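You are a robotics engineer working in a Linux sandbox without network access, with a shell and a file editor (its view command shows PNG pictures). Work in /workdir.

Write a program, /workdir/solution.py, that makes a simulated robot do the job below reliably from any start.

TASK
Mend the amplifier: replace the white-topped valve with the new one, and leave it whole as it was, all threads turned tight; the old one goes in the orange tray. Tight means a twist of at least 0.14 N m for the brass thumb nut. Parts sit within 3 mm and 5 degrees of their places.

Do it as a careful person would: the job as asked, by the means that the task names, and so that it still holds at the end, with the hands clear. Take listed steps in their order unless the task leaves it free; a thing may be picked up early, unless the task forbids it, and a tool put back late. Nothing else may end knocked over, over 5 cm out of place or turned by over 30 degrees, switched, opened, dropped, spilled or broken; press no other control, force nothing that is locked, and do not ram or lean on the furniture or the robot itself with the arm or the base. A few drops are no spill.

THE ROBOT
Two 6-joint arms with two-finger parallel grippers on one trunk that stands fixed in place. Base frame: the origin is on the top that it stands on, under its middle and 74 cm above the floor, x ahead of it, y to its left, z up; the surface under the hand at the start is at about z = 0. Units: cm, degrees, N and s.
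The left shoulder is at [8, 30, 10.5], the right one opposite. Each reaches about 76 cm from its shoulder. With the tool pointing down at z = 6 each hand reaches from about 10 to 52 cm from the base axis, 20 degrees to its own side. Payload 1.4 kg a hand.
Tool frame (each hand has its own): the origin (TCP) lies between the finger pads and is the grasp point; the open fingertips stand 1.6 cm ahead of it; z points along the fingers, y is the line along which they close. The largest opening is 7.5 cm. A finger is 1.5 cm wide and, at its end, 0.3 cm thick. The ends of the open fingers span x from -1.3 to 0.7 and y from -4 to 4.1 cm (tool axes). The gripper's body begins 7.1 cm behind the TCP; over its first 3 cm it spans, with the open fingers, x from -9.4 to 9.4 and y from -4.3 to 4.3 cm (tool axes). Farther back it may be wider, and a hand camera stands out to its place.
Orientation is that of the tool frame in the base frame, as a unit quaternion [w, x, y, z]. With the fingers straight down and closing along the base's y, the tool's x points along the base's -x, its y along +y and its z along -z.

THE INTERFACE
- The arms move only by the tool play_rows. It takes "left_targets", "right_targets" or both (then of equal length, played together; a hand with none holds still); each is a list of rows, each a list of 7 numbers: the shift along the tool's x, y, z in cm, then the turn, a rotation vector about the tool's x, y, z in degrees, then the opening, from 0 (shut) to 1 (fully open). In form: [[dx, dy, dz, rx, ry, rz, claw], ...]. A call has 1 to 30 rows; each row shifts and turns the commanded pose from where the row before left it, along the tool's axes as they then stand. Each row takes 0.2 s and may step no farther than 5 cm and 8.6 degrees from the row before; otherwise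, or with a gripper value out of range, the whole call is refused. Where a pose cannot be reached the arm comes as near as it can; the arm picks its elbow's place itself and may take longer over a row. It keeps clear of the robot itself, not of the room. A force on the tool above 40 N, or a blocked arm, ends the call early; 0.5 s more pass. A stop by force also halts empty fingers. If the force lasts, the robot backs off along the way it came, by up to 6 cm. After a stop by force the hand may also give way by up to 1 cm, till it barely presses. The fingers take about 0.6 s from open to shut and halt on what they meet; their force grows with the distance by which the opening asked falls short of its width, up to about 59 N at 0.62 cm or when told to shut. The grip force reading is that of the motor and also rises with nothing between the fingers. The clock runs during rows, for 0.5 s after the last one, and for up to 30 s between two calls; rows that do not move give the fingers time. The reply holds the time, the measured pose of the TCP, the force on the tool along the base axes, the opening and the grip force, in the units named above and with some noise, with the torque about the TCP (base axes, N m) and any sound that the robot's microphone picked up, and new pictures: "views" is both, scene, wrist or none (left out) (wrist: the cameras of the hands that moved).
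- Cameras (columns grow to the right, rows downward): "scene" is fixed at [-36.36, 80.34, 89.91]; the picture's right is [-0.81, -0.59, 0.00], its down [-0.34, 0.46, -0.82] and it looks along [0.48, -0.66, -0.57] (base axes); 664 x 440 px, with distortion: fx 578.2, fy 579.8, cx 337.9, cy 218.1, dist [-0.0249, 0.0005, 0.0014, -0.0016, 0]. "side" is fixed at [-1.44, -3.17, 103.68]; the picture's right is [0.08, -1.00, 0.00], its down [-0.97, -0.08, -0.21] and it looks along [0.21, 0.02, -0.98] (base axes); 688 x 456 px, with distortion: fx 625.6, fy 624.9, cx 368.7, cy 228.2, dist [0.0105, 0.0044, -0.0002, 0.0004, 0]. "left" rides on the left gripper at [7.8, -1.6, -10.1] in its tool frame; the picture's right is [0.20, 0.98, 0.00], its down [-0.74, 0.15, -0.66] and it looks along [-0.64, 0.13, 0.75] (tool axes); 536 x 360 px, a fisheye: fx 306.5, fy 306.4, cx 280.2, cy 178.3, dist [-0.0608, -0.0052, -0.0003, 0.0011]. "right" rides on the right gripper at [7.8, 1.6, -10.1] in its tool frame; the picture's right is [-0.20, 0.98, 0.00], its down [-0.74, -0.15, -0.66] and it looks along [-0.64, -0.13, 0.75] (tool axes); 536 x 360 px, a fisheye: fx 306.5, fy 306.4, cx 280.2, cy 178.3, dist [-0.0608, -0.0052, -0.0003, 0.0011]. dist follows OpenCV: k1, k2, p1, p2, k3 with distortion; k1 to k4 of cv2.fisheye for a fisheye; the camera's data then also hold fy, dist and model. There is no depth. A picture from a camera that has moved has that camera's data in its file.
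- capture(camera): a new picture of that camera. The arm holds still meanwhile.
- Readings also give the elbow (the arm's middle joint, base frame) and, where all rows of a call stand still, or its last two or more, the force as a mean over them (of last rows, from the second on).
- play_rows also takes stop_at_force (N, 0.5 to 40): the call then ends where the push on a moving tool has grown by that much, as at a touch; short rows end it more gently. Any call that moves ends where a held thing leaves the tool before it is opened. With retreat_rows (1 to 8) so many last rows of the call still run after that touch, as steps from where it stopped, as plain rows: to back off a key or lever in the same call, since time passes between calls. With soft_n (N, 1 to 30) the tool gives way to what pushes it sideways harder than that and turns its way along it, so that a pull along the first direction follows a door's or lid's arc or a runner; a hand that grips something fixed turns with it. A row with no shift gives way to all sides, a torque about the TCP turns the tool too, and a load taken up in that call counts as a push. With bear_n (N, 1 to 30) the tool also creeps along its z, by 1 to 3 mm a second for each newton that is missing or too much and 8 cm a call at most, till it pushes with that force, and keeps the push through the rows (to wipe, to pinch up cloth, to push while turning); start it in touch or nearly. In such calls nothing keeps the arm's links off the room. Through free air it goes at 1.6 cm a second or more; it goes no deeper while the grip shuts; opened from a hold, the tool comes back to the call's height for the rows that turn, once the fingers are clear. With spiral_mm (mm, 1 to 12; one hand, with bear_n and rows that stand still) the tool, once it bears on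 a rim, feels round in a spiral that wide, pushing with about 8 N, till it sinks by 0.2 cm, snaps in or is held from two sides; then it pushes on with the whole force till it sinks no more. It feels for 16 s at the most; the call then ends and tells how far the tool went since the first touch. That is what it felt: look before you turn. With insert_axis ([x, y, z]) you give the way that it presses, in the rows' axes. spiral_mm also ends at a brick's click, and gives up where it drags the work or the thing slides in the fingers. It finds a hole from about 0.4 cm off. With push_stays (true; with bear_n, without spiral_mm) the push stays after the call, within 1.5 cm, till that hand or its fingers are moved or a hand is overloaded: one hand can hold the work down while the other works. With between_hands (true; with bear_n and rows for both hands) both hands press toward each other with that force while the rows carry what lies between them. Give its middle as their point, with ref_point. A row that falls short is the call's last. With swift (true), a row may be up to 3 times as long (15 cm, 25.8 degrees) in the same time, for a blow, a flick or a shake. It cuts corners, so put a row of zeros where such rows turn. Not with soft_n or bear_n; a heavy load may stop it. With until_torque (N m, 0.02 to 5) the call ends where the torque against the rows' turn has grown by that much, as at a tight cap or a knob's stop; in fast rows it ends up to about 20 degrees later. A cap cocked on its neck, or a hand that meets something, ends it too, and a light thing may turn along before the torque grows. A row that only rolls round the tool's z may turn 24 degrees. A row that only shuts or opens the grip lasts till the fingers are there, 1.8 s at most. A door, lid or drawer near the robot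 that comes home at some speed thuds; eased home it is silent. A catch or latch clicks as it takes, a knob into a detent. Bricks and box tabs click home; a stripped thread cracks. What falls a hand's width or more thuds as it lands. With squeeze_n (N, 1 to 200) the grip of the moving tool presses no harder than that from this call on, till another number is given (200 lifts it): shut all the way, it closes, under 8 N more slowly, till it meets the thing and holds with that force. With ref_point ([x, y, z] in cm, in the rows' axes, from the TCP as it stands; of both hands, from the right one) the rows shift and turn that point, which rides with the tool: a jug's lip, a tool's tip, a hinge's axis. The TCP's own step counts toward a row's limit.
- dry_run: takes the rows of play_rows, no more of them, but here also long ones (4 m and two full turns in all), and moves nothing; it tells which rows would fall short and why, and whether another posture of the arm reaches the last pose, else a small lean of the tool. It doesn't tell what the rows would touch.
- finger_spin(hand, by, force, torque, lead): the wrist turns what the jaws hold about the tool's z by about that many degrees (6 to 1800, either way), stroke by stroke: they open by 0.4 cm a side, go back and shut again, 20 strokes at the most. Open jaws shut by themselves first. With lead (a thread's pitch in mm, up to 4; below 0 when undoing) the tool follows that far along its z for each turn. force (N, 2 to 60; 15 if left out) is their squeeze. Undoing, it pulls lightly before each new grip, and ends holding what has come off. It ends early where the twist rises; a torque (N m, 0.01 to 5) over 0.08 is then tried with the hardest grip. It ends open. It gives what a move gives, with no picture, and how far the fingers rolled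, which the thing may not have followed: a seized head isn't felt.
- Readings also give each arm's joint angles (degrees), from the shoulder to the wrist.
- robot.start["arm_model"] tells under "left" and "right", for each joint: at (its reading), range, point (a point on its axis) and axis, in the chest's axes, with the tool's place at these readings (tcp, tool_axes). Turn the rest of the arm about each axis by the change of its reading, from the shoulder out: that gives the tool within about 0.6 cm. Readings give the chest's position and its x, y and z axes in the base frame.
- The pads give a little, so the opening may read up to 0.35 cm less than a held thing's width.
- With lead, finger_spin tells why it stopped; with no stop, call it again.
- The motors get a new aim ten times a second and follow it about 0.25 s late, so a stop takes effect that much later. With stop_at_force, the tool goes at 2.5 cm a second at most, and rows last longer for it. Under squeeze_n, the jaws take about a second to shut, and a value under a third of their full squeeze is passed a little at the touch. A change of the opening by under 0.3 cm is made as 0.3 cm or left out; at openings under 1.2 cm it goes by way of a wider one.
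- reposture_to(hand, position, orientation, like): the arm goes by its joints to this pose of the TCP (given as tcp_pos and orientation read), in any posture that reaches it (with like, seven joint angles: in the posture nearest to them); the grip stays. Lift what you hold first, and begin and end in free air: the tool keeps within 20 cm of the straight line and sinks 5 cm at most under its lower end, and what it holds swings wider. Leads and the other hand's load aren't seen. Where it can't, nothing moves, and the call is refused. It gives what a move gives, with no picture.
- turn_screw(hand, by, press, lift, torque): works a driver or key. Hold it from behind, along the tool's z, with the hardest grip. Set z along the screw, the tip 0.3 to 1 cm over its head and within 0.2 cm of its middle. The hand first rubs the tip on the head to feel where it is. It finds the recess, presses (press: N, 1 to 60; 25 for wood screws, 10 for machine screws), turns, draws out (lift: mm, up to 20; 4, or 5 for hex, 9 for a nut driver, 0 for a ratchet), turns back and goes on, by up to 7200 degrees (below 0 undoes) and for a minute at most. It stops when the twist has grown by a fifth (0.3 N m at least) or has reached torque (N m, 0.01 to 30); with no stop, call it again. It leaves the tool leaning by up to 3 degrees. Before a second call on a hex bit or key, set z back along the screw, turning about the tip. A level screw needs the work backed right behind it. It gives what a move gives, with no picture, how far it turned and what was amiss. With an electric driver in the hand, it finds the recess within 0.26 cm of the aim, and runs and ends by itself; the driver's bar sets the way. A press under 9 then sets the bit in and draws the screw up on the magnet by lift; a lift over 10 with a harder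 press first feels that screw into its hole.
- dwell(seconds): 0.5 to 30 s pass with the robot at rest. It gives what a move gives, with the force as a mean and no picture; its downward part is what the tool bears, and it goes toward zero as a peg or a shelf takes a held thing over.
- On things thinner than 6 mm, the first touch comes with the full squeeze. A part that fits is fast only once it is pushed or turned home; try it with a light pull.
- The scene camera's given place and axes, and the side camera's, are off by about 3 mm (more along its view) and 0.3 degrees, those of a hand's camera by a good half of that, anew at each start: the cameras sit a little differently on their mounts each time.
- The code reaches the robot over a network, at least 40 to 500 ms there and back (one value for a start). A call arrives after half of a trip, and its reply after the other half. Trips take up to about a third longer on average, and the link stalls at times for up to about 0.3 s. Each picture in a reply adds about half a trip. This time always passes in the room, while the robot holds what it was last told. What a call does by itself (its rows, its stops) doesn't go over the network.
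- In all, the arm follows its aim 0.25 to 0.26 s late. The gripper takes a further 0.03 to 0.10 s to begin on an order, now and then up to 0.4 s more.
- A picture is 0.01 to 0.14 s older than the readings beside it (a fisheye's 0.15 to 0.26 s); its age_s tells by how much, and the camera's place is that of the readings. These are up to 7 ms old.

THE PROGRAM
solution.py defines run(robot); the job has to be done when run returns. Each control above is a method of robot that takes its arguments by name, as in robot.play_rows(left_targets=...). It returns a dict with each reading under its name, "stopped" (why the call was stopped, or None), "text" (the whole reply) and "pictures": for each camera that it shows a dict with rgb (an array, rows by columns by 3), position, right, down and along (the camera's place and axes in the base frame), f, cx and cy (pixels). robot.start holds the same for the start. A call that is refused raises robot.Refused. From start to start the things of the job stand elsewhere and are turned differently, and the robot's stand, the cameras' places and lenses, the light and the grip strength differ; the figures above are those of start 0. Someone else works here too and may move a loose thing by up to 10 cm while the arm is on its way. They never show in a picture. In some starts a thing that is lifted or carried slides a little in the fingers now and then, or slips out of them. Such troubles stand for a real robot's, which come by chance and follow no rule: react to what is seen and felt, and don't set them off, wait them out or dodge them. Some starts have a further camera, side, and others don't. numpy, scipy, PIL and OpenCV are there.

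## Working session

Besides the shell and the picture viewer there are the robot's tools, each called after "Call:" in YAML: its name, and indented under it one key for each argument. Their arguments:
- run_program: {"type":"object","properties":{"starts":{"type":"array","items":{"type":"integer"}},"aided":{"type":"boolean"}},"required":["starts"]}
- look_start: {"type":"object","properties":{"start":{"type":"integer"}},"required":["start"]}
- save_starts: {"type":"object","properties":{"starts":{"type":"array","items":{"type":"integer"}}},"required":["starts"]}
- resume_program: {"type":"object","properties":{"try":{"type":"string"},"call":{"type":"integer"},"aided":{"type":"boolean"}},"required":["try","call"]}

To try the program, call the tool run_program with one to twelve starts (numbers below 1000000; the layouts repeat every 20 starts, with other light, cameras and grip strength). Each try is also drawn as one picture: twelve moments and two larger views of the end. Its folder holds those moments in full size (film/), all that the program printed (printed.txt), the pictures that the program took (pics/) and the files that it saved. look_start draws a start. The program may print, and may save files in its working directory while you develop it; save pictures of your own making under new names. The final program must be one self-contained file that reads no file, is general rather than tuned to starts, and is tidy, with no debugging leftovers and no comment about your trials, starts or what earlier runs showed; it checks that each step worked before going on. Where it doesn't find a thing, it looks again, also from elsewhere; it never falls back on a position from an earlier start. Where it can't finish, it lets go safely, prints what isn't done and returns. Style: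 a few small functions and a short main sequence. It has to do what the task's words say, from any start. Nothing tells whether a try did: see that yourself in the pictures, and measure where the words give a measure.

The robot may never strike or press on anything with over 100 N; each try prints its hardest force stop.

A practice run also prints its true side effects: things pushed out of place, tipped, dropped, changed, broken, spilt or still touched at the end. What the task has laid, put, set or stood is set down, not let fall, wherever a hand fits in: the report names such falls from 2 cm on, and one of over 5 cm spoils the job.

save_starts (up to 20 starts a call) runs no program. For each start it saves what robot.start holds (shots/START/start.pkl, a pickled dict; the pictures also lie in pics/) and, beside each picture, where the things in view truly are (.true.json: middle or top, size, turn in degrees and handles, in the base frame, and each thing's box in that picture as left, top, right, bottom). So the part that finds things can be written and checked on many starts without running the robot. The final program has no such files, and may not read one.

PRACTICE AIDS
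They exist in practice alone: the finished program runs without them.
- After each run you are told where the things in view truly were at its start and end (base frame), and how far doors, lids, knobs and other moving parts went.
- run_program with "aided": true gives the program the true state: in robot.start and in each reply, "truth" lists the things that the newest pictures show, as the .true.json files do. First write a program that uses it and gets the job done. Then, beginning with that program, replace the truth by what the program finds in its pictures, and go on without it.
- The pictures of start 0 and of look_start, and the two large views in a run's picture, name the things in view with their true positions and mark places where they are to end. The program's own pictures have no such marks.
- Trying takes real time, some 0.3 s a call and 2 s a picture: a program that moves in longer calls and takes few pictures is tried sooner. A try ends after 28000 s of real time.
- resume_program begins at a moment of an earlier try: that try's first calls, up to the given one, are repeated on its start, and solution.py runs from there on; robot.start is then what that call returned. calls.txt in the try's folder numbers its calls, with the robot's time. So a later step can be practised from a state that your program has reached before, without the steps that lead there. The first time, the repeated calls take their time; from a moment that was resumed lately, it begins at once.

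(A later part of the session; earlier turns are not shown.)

```bash
cd /workdir; wc -l src/*.py
```

```text
   85 src/a_geom.py
  152 src/b_shapes.py
  265 src/c_vision.py
   66 src/d_kin.py
  241 src/e_arm.py
  121 src/f_colour.py
  196 src/g_world.py
  256 src/h_find.py
  333 src/i_handle.py
  119 src/j_nuts.py
  173 src/k_job.py
 2007 total
```

View /workdir/v/z.png

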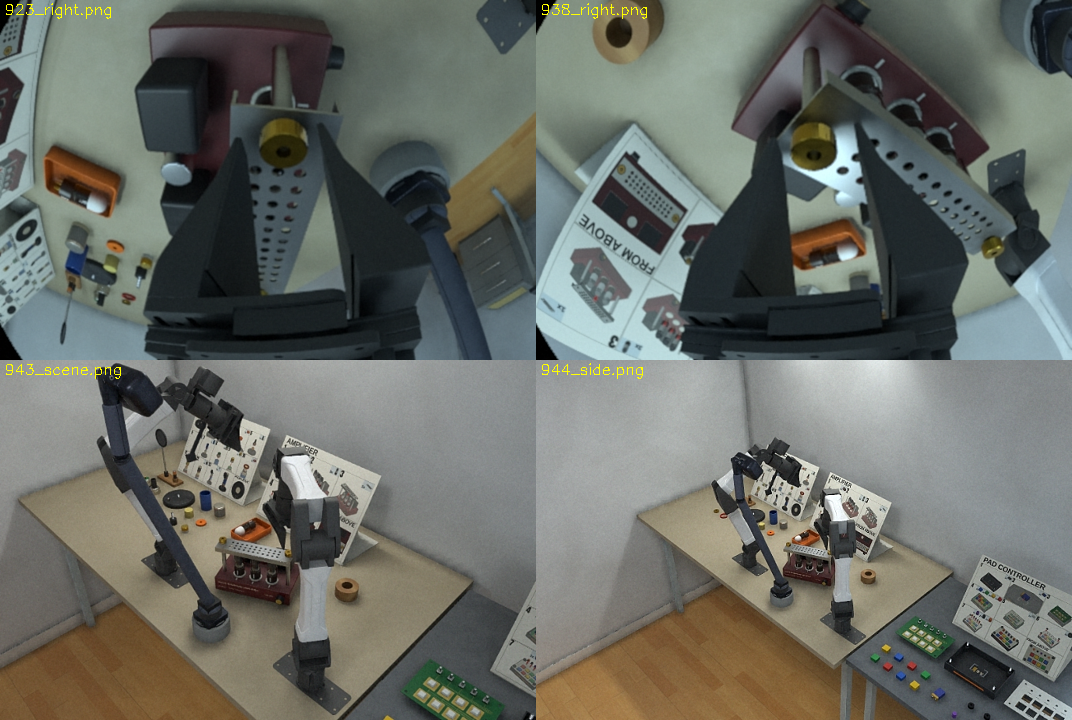

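```bash
cd /workdir; cat runs/037_start161/printed.txt; ls runs | tail -20; ls runs/037_start161; cat solution.py | sed -n 1,420p
```

```text
Mishap at 'put guard on': the guard slipped out of the fingers.
The new valve is in, the guard is on, both nuts are tight and the old valve lies in the tray.
035_start152
035_start153
035_start154
035_start155
035_start156
035_start157
035_start158
035_start159
037_start148
037_start160
037_start161
037_start162
037_start163
037_start164
037_start165
037_start166
037_start167
037_start168
037_start169
037_start170
calls.txt
film
film.png
pics
printed.txt
solution.py
"""Replace the white-topped valve of the amplifier.

Every thing has a model of convex solids. Its outline is fitted to the pictures by a Kalman filter that also
learns how far the arms and the cameras are from their readings. Units: cm, degrees, N.
"""
import contextlib
import copy
import functools
import itertools

import cv2
import numpy as np
from scipy import ndimage
from scipy.spatial import ConvexHull
from scipy.spatial.transform import Rotation

UP = np.array([0.0, 0.0, 1.0])


class Failed(Exception):
    """A step did not work."""


# ---------------------------------------------------------------- geometry

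def pose(p=(0, 0, 0), r=(0, 0, 0)):
    """A 4 x 4 pose from a position and a rotation vector or matrix."""
    T = np.eye(4)
    T[:3, :3] = r if np.ndim(r) == 2 else cv2.Rodrigues(np.radians(np.asarray(r, float)))[0]
    T[:3, 3] = p
    return T


def random_poses(rng, count, low=0, high=0):
    """Poses turned any way, with positions between two corners."""
    T = np.tile(np.eye(4), (count, 1, 1))
    T[:, :3, :3], T[:, :3, 3] = Rotation.random(count, rng).as_matrix(), rng.uniform(low, high, (count, 3))
    return T


def inv(T):
    return np.linalg.inv(T)


def norm(v):
    return np.linalg.norm(v, axis=-1)


def unit(v):
    return np.asarray(v, float) / (norm(v)[..., None] + 1e-12)


def rotvec(T):
    return Rotation.from_matrix(T[..., :3, :3]).as_rotvec(degrees=True)


def apply(T, points):
    """Points moved by a pose, or by each of many poses."""
    return np.asarray(points, float) @ np.swapaxes(T[..., :3, :3], -1, -2) + (T[:3, 3] if T.ndim == 2 else T[..., None, :3, 3])


def raised(T, height):
    return pose(UP * height) @ T


def turned(angle):
    return pose(r=UP * angle)


def heading(v):
    return np.degrees(np.arctan2(v[1], v[0]))


def angle_about(axis, a, b):
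    return np.degrees(np.arctan2(np.cross(a, b) @ axis, np.sum(a * b, -1) - (a @ axis) * (b @ axis)))


def between(A, B, step=0.5, turn=3.0):
    """Poses on the straight way from A (left out) to B."""
    shift, spin = B[:3, 3] - A[:3, 3], rotvec(inv(A) @ B)
    n = int(np.ceil(max(1, norm(shift) / step, norm(spin) / turn)))
    return np.array([pose(shift * k / n) @ A @ pose(r=spin * k / n) for k in range(1, n + 1)])


# ---------------------------------------------------------------- models of the things

COLOURS = {"table": (165, 150, 125), "maroon": (100, 55, 58), "black": (58, 58, 57), "metal": (165, 165, 165),
           "white": (175, 173, 165), "brass": (170, 130, 30), "wood": (160, 112, 68), "orange": (185, 78, 22),
           "brown": (48, 36, 32), "glass": (110, 102, 88), "getter": (45, 44, 46), "hole": (70, 60, 58),
           "bore": (75, 52, 26), "ivory": (175, 173, 165)}
SHINY = ["metal", "getter", "brass"]


class Solid:
    """A convex piece of a thing. Only a `seen` one gives outlines, only a `hard` one is an obstacle."""

    def __init__(self, points, colour, seen=True, hard=True):
        points = np.asarray(points, float)
        hull = ConvexHull(points)
        self.planes, face = np.unique(hull.equations.round(5) + 0.0, axis=0, return_inverse=True)
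        face = face.ravel()
        edges = [(*np.delete(hull.simplices[i], k), face[i], face[j])
                 for i, row in enumerate(hull.neighbors) for k, j in enumerate(row) if face[i] < face[j]]
        self.ends, self.faces = points[np.array(edges)[:, :2]], np.array(edges)[:, 2:]
        self.centre = points.mean(0)
        self.radius = norm(points - self.centre).max()
        self.points, self.colour, self.seen, self.hard = points, colour, seen, hard

    def outline(self, eye, spacing):
        """Points on the silhouette and the direction of the edge at each."""
        facing = (self.planes @ [*eye, 1] > 0)[self.faces]
        a, b = self.ends[facing[:, 0] != facing[:, 1]].transpose(1, 0, 2)
        reach = np.cumsum(norm(b - a))
        if not len(reach):
            return a, a
        n = int(max(6, reach[-1] / spacing))
        at = (np.arange(n) + 0.5) * reach[-1] / n
        k = np.searchsorted(reach, at)
        along = unit(b - a)[k]
        return b[k] - along * (reach[k] - at)[:, None], along

    def depth(self, eye, rays):
        """How far along each ray the solid is met (inf where it is missed)."""
        out = np.full(len(rays), np.inf)
        towards = self.centre - eye
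        near = towards @ towards - (rays @ towards) ** 2 < self.radius ** 2
        slope = rays[near] @ self.planes[:, :3].T + 1e-12
        t = -(self.planes @ [*eye, 1]) / slope
        enter, leave = np.where(slope < 0, t, 0).max(1), np.where(slope > 0, t, np.inf).min(1)
        out[near] = np.where((enter < leave) & (enter > 0), enter, np.inf)
        return out

    def distance(self, points):
        return (points @ self.planes[:, :3].T + self.planes[:, 3]).max(-1)


def box(xs, ys, zs, bevel=0.0):
    corners = np.array(list(itertools.product(xs, ys, zs)), float)
    inward = np.sign(corners.mean(0) - corners) * bevel
    return np.vstack([corners + inward * (1 - axis) for axis in np.eye(3)])


def lathe(profile, x=0.0, y=0.0, sides=20):
    """A round body from (radius, z) pairs."""
    a = np.arange(sides) * 2 * np.pi / sides
    grow = 1 + (np.pi / sides) ** 2 / 3
    return np.vstack([np.c_[x + r * grow * np.cos(a), y + r * grow * np.sin(a), np.full(sides, z)] for r, z in profile])


def rod(radius, low, high, x=0.0, y=0.0, sides=20):
    return lathe([(radius, low), (radius, high)], x, y, sides)


# The amplifier's frame lies on the table under the middle socket: x along the row of valves, y to the back.
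# The guard's frame lies on its top, a nut's on its underside, a valve's at its pin tips with x to its mark.
SOCKETS, STUDS = (-5.0, 0.0, 5.0), (-9.7, 9.7)
SEAT_Z, CHASSIS_Z, TRANSFORMER_Z, GUARD_Z, STUD_Z = 4.0, 5.0, 9.93, 14.8, 16.0
PIN_LENGTH, GUARD_DEPTH, HOLE_PITCH, NUT_HEIGHT, HOLDER_Z, TRAY_FLOOR = 1.4, 1.4, 1.4, 1.46, 3.4, 0.4
PINS = (0.6, 0), (0, 0.8), (-1, 0), (0, -0.8)


def amplifier_solids():
    solids = [Solid(box((-11.45, 11.45), (-3.755, 10.165), (0.49, CHASSIS_Z), 0.1), "maroon"),
              Solid(rod(1.28, 5, 9.12, 0, 7.67, 12), "metal", seen=False),
              Solid(rod(1.28, 9.12, 9.13, 0, 7.67), "metal", hard=False),
              Solid(box((7.6, 9.8), (-5.7, -3.8), (1.6, 3.8)), "black", seen=False)]
    for x in (-6, 6):
        solids.append(Solid(box((x - 2.94, x + 2.94), (5.35, 9.65), (4.8, TRANSFORMER_Z), 0.2), "black"))
    for x in STUDS:
        solids += [Solid(rod(0.59, 5, 14.6, x, 0, 12), "metal"), Solid(rod(0.25, 14.6, STUD_Z, x, 0, 10), "metal")]
    for x in SOCKETS:
        solids += [Solid(rod(1.78, 5, 5.39, x), "ivory", hard=False),
                   Solid(box((x - 0.15, x + 0.15), (-2.95, -2.1), (5, 5.02)), "ivory", hard=False)]
        solids += [Solid(rod(0.24, 5.39, 5.4, x + b, -a, 10), "hole", hard=False) for a, b in PINS]
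    return solids


def guard_solids():
    solids = [Solid(box((-11, 11), (-2.6, 2.6), (-0.2, 0)), "metal")]
    solids += [Solid(box((-11, 11), (s * 2.6, s * 2.4), (-GUARD_DEPTH, -0.1)), "metal") for s in (-1, 1)]
    holes = [(HOLE_PITCH * i, 1.2 * j) for i in range(-5, 6) for j in (-1, 0, 1)] + [(x, 0) for x in STUDS]
    faces = (0, "hole"), (-0.21, "table")
    return solids + [Solid(rod(0.335, z, z + 0.01, x, y, 10), colour, hard=False) for x, y in holes for z, colour in faces]


def nut_solids():
    return [Solid(rod(1.055, 0.4, NUT_HEIGHT), "brass"), Solid(rod(0.6, 0, 0.4), "brass"),
            Solid(rod(0.31, -0.01, NUT_HEIGHT + 0.01, sides=10), "bore", hard=False)]


def valve_solids(top):
    dome = [(1.42, 6.62)] + [(1.42 * np.cos(a), 8.1 + 1.52 * np.sin(a)) for a in np.radians([0, 20, 40, 60, 82])]
    solids = [Solid(rod(1.485, PIN_LENGTH, 3.8), "brown"), Solid(rod(1.38, 3.8, 6.62, sides=12), "glass", seen=False),
              Solid(lathe(dome, sides=16), top, seen=top != "glass"),
              Solid(box((1.48, 1.52), (-0.125, 0.125), (1.8, 3.2)), "ivory", hard=False)]
    pin = [(0.08, 0), (0.16, 0.2), (0.16, PIN_LENGTH)]
    return solids + [Solid(lathe(pin, x, y, 8), "brass", seen=False, hard=False) for x, y in PINS]


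def holder_solids():
    return [Solid(rod(3.4, 0, HOLDER_Z, sides=28), "wood"), Solid(rod(1.58, HOLDER_Z, HOLDER_Z + 0.01), "bore", hard=False)]


def tray_solids():
    """A floor and four walls. Only their rims give outlines, as their feet lie in shadow."""
    solids = [Solid(box((-3.8, 3.8), (-5.8, 5.8), (0, TRAY_FLOOR)), "orange")]
    for profile, seen in (([(0.8, 0), (0.92, 2.2)], False), ([(0.92, 2.2), (0.95, 2.8)], True)):
        corners = [lathe(profile, x, y, 16) for x in (-3.27, 3.27) for y in (-5.27, 5.27)]
        ring = np.vstack([*corners, box((-3.8, 3.8), (-5.8, 5.8), [z for _, z in profile])])
        solids += [Solid(ring[ring @ outward > 0.99], "orange", seen)
                   for s in (-1, 1) for outward in ((s / 3.8, 0, 0), (0, s / 5.8, 0))]
    return solids


@functools.cache
def hand_solids(width):
    tip = [(0.55, 0, 1.57), (0.55, 0.31, 1.57), (-0.7, 0, 1.55), (-0.7, 0.25, 1.55)]
    waist = [(0.555, 0.1, -1.08), (0.555, 0.76, -1.08), (-2.93, 0.065, -1.08), (-2.93, 0.5, -1.08)]
    root = [(0.555, 0.3, -5), (0.555, 2.38, -5), (-5.35, 0.275, -3.6), (-5.35, 1, -3.6)]
    heel = [(1, 0.3, -7), (1, 2.7, -7), (1, 2.7, -5.2), (-7, 0.3, -7), (-7, 0.3, -4.8), (-7, 2.5, -7)]
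    fingers = [Solid((np.array(points) + [0, width / 2, 0]) * [1, s, 1], "black", seen)
               for points, seen in ((tip + waist, True), (waist + root, True), (root + heel, False)) for s in (-1, 1)]
    return fingers + [Solid(box((-9.4, 1.2), (-6, 6), (-9.3, -6.3)), "black", seen=False)]


def hand_balls(width, camera_y):
    """Balls (x, y, z, radius) that fill a hand, in the tool frame."""
    finger = [(0.4, 1.45, 0.2), (-0.7, 1.45, 0.2), (0.4, 0.3, 0.35), (-1.1, 0.3, 0.35), (0.3, -1.2, 0.5), (-1.9, -1.2, 0.5),
              (0, -2.7, 0.8), (-2.9, -2.7, 0.8), (-0.3, -4.3, 1.2), (-4.5, -4.5, 1.1), (-0.4, -6, 1.45), (-3, -6, 1.45),
              (-6.3, -5.8, 1.3), (-8.5, -6.3, 1.3)]
    balls = [(x, s * (width / 2 + r), z, r) for x, z, r in finger for s in (-1, 1)]
    balls += [(x, y, -8.4, 1.7) for x in (-8, -4.4, -0.7) for y in (-3, 0, 3)]
    balls += [(-4.4, 0, z, 3.3) for z in (-11.5, -15, -18.5)] + [(-8.3, 0, -10.3, 1.5)]
    return np.array(balls + [(x, camera_y * x / 8, -12.3, 1.1) for x in (1.5, 3.5, 5.5)] + [(8.7, camera_y, -11.5, 2.3)])


# ---------------------------------------------------------------- seeing

GAMMA = 2.0


class Belief:
    """The joint Gaussian estimate of all errors, in blocks of six numbers."""

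    def __init__(self):
        self.mean, self.cov = np.zeros(0), np.zeros((0, 0))

    def add(self, sigma):
        block = np.arange(6) + len(self.mean)
        self.mean, self.cov = np.pad(self.mean, (0, 6)), np.pad(self.cov, (0, 6))
        self.forget(block, sigma)
        return block

    def forget(self, block, sigma, keep=0.0):
        """Keep only a share of what is known of a block; the rest is drawn anew with this spread."""
        keep = np.broadcast_to(keep, 6)
        self.mean[block] *= keep
        self.cov[block] *= keep[:, None]
        self.cov[:, block] *= keep
        self.loosen(block, sigma * np.sqrt(1 - keep ** 2))

    def loosen(self, block, sigma, axes=np.eye(6)):
        self.cov[np.ix_(block, block)] += axes * np.square(sigma) @ axes.T + 1e-8 * np.eye(6)

    def save(self):
        return self.mean.copy(), self.cov.copy()

    def restore(self, saved):
        self.mean, self.cov = saved[0].copy(), saved[1].copy()


class Thing:
    """A rigid thing, placed in the base frame or on a parent (another thing or a hand)."""

    def __init__(self, name, solids, belief, **traits):
        self.name, self.solids, self.belief = name, solids, belief
        self.block, self.local, self.parent = belief.add(np.zeros(6)), None, None
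        self.round, self.keyed, self.cast, self.seat, self.last = False, False, 0, None, pose((10, 0, 0))
        self.__dict__.update(traits)

    def put(self, local, sigma=np.zeros(6), parent=None):
        self.local, self.parent = local, parent
        self.belief.forget(self.block, np.zeros(6))
        self.loosen(sigma)

    def twin(self, belief):
        """A copy in another belief, which stays where this thing now is."""
        return Thing(self.name, self.solids, belief, round=self.round, local=self.pose())

    def move_to(self, parent, sigma):
        """From now on the thing rides on this parent."""
        self.put(inv(parent.pose()) @ self.pose() if parent else self.pose(), sigma, parent)

    def loosen(self, sigma, frame=None):
        """Allow for an unknown shift and turn about the axes of a frame (by default the thing's own)."""
        D = np.eye(4) if frame is None else inv(self.pose()) @ frame
        axes = np.kron(np.eye(2), D[:3, :3])
        axes[:3, 3:] = np.radians(np.cross(D[:3, 3], D[:3, :3].T).T)
        axes[5] *= not self.round
        self.belief.loosen(self.block, sigma, axes)

    def relative(self, x=None):
        error = (self.belief.mean if x is None else x)[self.block]
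        return self.local @ pose(error[:3], error[3:])

    def pose(self, x=None):
        return self.parent.pose(x) @ self.relative(x) if self.parent else self.relative(x)

    def corners(self):
        return np.vstack([solid.points for solid in self.solids])

    def middle(self):
        return apply(self.pose(), (self.corners().min(0) + self.corners().max(0)) / 2)

    def waver(self):
        """By how many degrees the turn of the thing is in doubt."""
        draws = np.random.default_rng(0).multivariate_normal(self.belief.mean, self.belief.cov, 30, check_valid="ignore")
        return np.std([rotvec(inv(self.pose()) @ self.pose(x)) for x in draws])

    def blocks(self):
        return [*self.block, *(self.parent.blocks() if self.parent else [])]


def tones(rgb):
    """Brightness, redness and yellowness on a log scale, where differences do not depend on light and cast."""
    r, g, b = np.moveaxis(np.log(np.asarray(rgb, np.float32) + 14), -1, 0)
    return np.stack([(r + g + b) * 0.1, r - g, g - b], -1)


def sample(image, uv):
    flat = uv.reshape(len(uv), -1, 2).astype(np.float32)
    values = cv2.remap(image, flat, None, cv2.INTER_LINEAR, borderMode=cv2.BORDER_REPLICATE)
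    return values.reshape(uv.shape[:-1] + image.shape[2:])


class View:
    """A picture, its lens, the camera (a Thing) that took it and the balls (x, y, z, radius) that stand in its way."""

    def __init__(self, picture, camera, balls):
        rgb = np.asarray(picture["rgb"], np.float32)
        self.tones = tones(cv2.GaussianBlur(rgb, (0, 0), 0.6)) - camera.cast
        self.light = cv2.GaussianBlur((rgb / 255) ** GAMMA, (0, 0), 0.6)
        self.size = np.array(rgb.shape[1::-1])
        self.focal = np.array([picture["f"], picture.get("fy", picture["f"])])
        self.middle = np.array([picture["cx"], picture["cy"]])
        self.dist = np.asarray(picture.get("dist", np.zeros(5)), float)
        self.fisheye = picture.get("model") == "fisheye"
        self.camera, self.eye = camera, camera.pose()
        self.centres, self.radii = apply(inv(self.eye), balls[:, :3]), balls[:, 3]

    def pixels(self, points):
        """Pixels of points given in the camera's frame."""
        k, flat = self.dist, points[..., :2]
        if self.fisheye:
            t = np.arctan2(norm(flat), points[..., 2])[..., None]
            xy = unit(flat) * t * np.polyval([*k[3::-1], 1], np.minimum(t * t, 3))
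        else:
            xy = flat / np.maximum(points[..., 2:], 1e-3)
            r = np.minimum(np.sum(xy * xy, -1, keepdims=True), 2)
            xy = xy * (np.polyval([k[4], k[1], k[0], 1], r) + 2 * (xy @ k[[3, 2]])[..., None]) + r * k[[3, 2]]
        return xy * self.focal + self.middle

    def rays(self, uv):
        K = np.array([[self.focal[0], 0, self.middle[0]], [0, self.focal[1], self.middle[1]], [0, 0, 1]])
        undistort = cv2.fisheye.undistortPoints if self.fisheye else cv2.undistortPoints
        xy = undistort(np.asarray(uv, float).reshape(-1, 1, 2), K, self.dist)[:, 0]
        return unit(np.c_[xy, np.ones(len(xy))])

    def shows(self, uv, border=4):
        inside = ((uv > border) & (uv < self.size - 1 - border)).all(-1)
        return inside & (norm((uv - self.middle) / self.focal) < 0.93)

    def probe(self, image, points):
        """What an image of this view holds at points of the room, and whether they lie in it."""
        uv = self.pixels(apply(inv(self.eye), points))
        return sample(image, uv), self.shows(uv)


def first_hits(view, things, uv):
    """For each pixel the nearest solid (None for the table or an arm) and its distance."""
    rays, eye = view.rays(uv), view.camera.pose()
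    along = rays @ view.centres.T
    blocked = (along > 0) & (norm(view.centres) ** 2 - along ** 2 < view.radii ** 2)
    solids, depths = [None], [np.where(blocked, along, 1e4).min(1)]
    for thing in things:
        C = inv(thing.pose()) @ eye
        local = rays @ C[:3, :3].T
        for solid in thing.solids:
            solids.append(solid)
            depths.append(solid.depth(C[:3, 3], local))
    return np.array(solids, object)[np.argmin(depths, 0)], np.min(depths, 0)


class Outline:
    """The visible outline of some things in a view, with the change of colour expected across it."""

    def __init__(self, view, things, scene):
        self.view, self.things = view, list(things)
        rows = []
        for k, thing in enumerate(things):
            C = inv(view.camera.pose()) @ thing.pose()
            eye = inv(C)[:3, 3]
            for solid in (s for s in thing.solids if s.seen):
                points, along = solid.outline(eye, 4 * norm(solid.centre - eye) / view.focal[0])
                uv = view.pixels(apply(C, np.stack([points, points + along * 0.01, points * 0.99 + solid.centre * 0.01])))
                out = unit(uv[1] - uv[0])[:, ::-1] * [1, -1]
                out *= np.sign(np.sum(out * (uv[0] - uv[2]), 1))[:, None]
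                rows.append((points, uv[0], out, np.full(len(out), k), np.full(len(out), solid), norm(points - eye)))
        points, uv, out, owner, solid, depth = map(np.concatenate, zip(*rows))
        keep = view.shows(uv) & (view.focal[0] * np.array([s.radius for s in solid]) > 2 * depth)
        hit, far = first_hits(view, scene, np.clip(np.vstack([uv - out * 0.7, uv + out * 2]), 0, view.size))
        (inner, outer), far = hit.reshape(2, -1), far[len(uv):]
        inside = np.array([s.colour for s in solid])
        outside = np.array([s.colour if s else "table" for s in outer])
        jump = tones([COLOURS[c] for c in inside]) - tones([COLOURS[c] for c in outside])
        keep &= (inner == solid) & (norm(jump) > 0.1) & (outside != "glass") & (far > depth - 1)
        self.points, self.out, self.owner = points[keep], out[keep], owner[keep]
        self.jump, self.shiny = jump[keep], (np.isin(inside, SHINY) | np.isin(outside, SHINY))[keep]

    def pixels(self, x=None):
```

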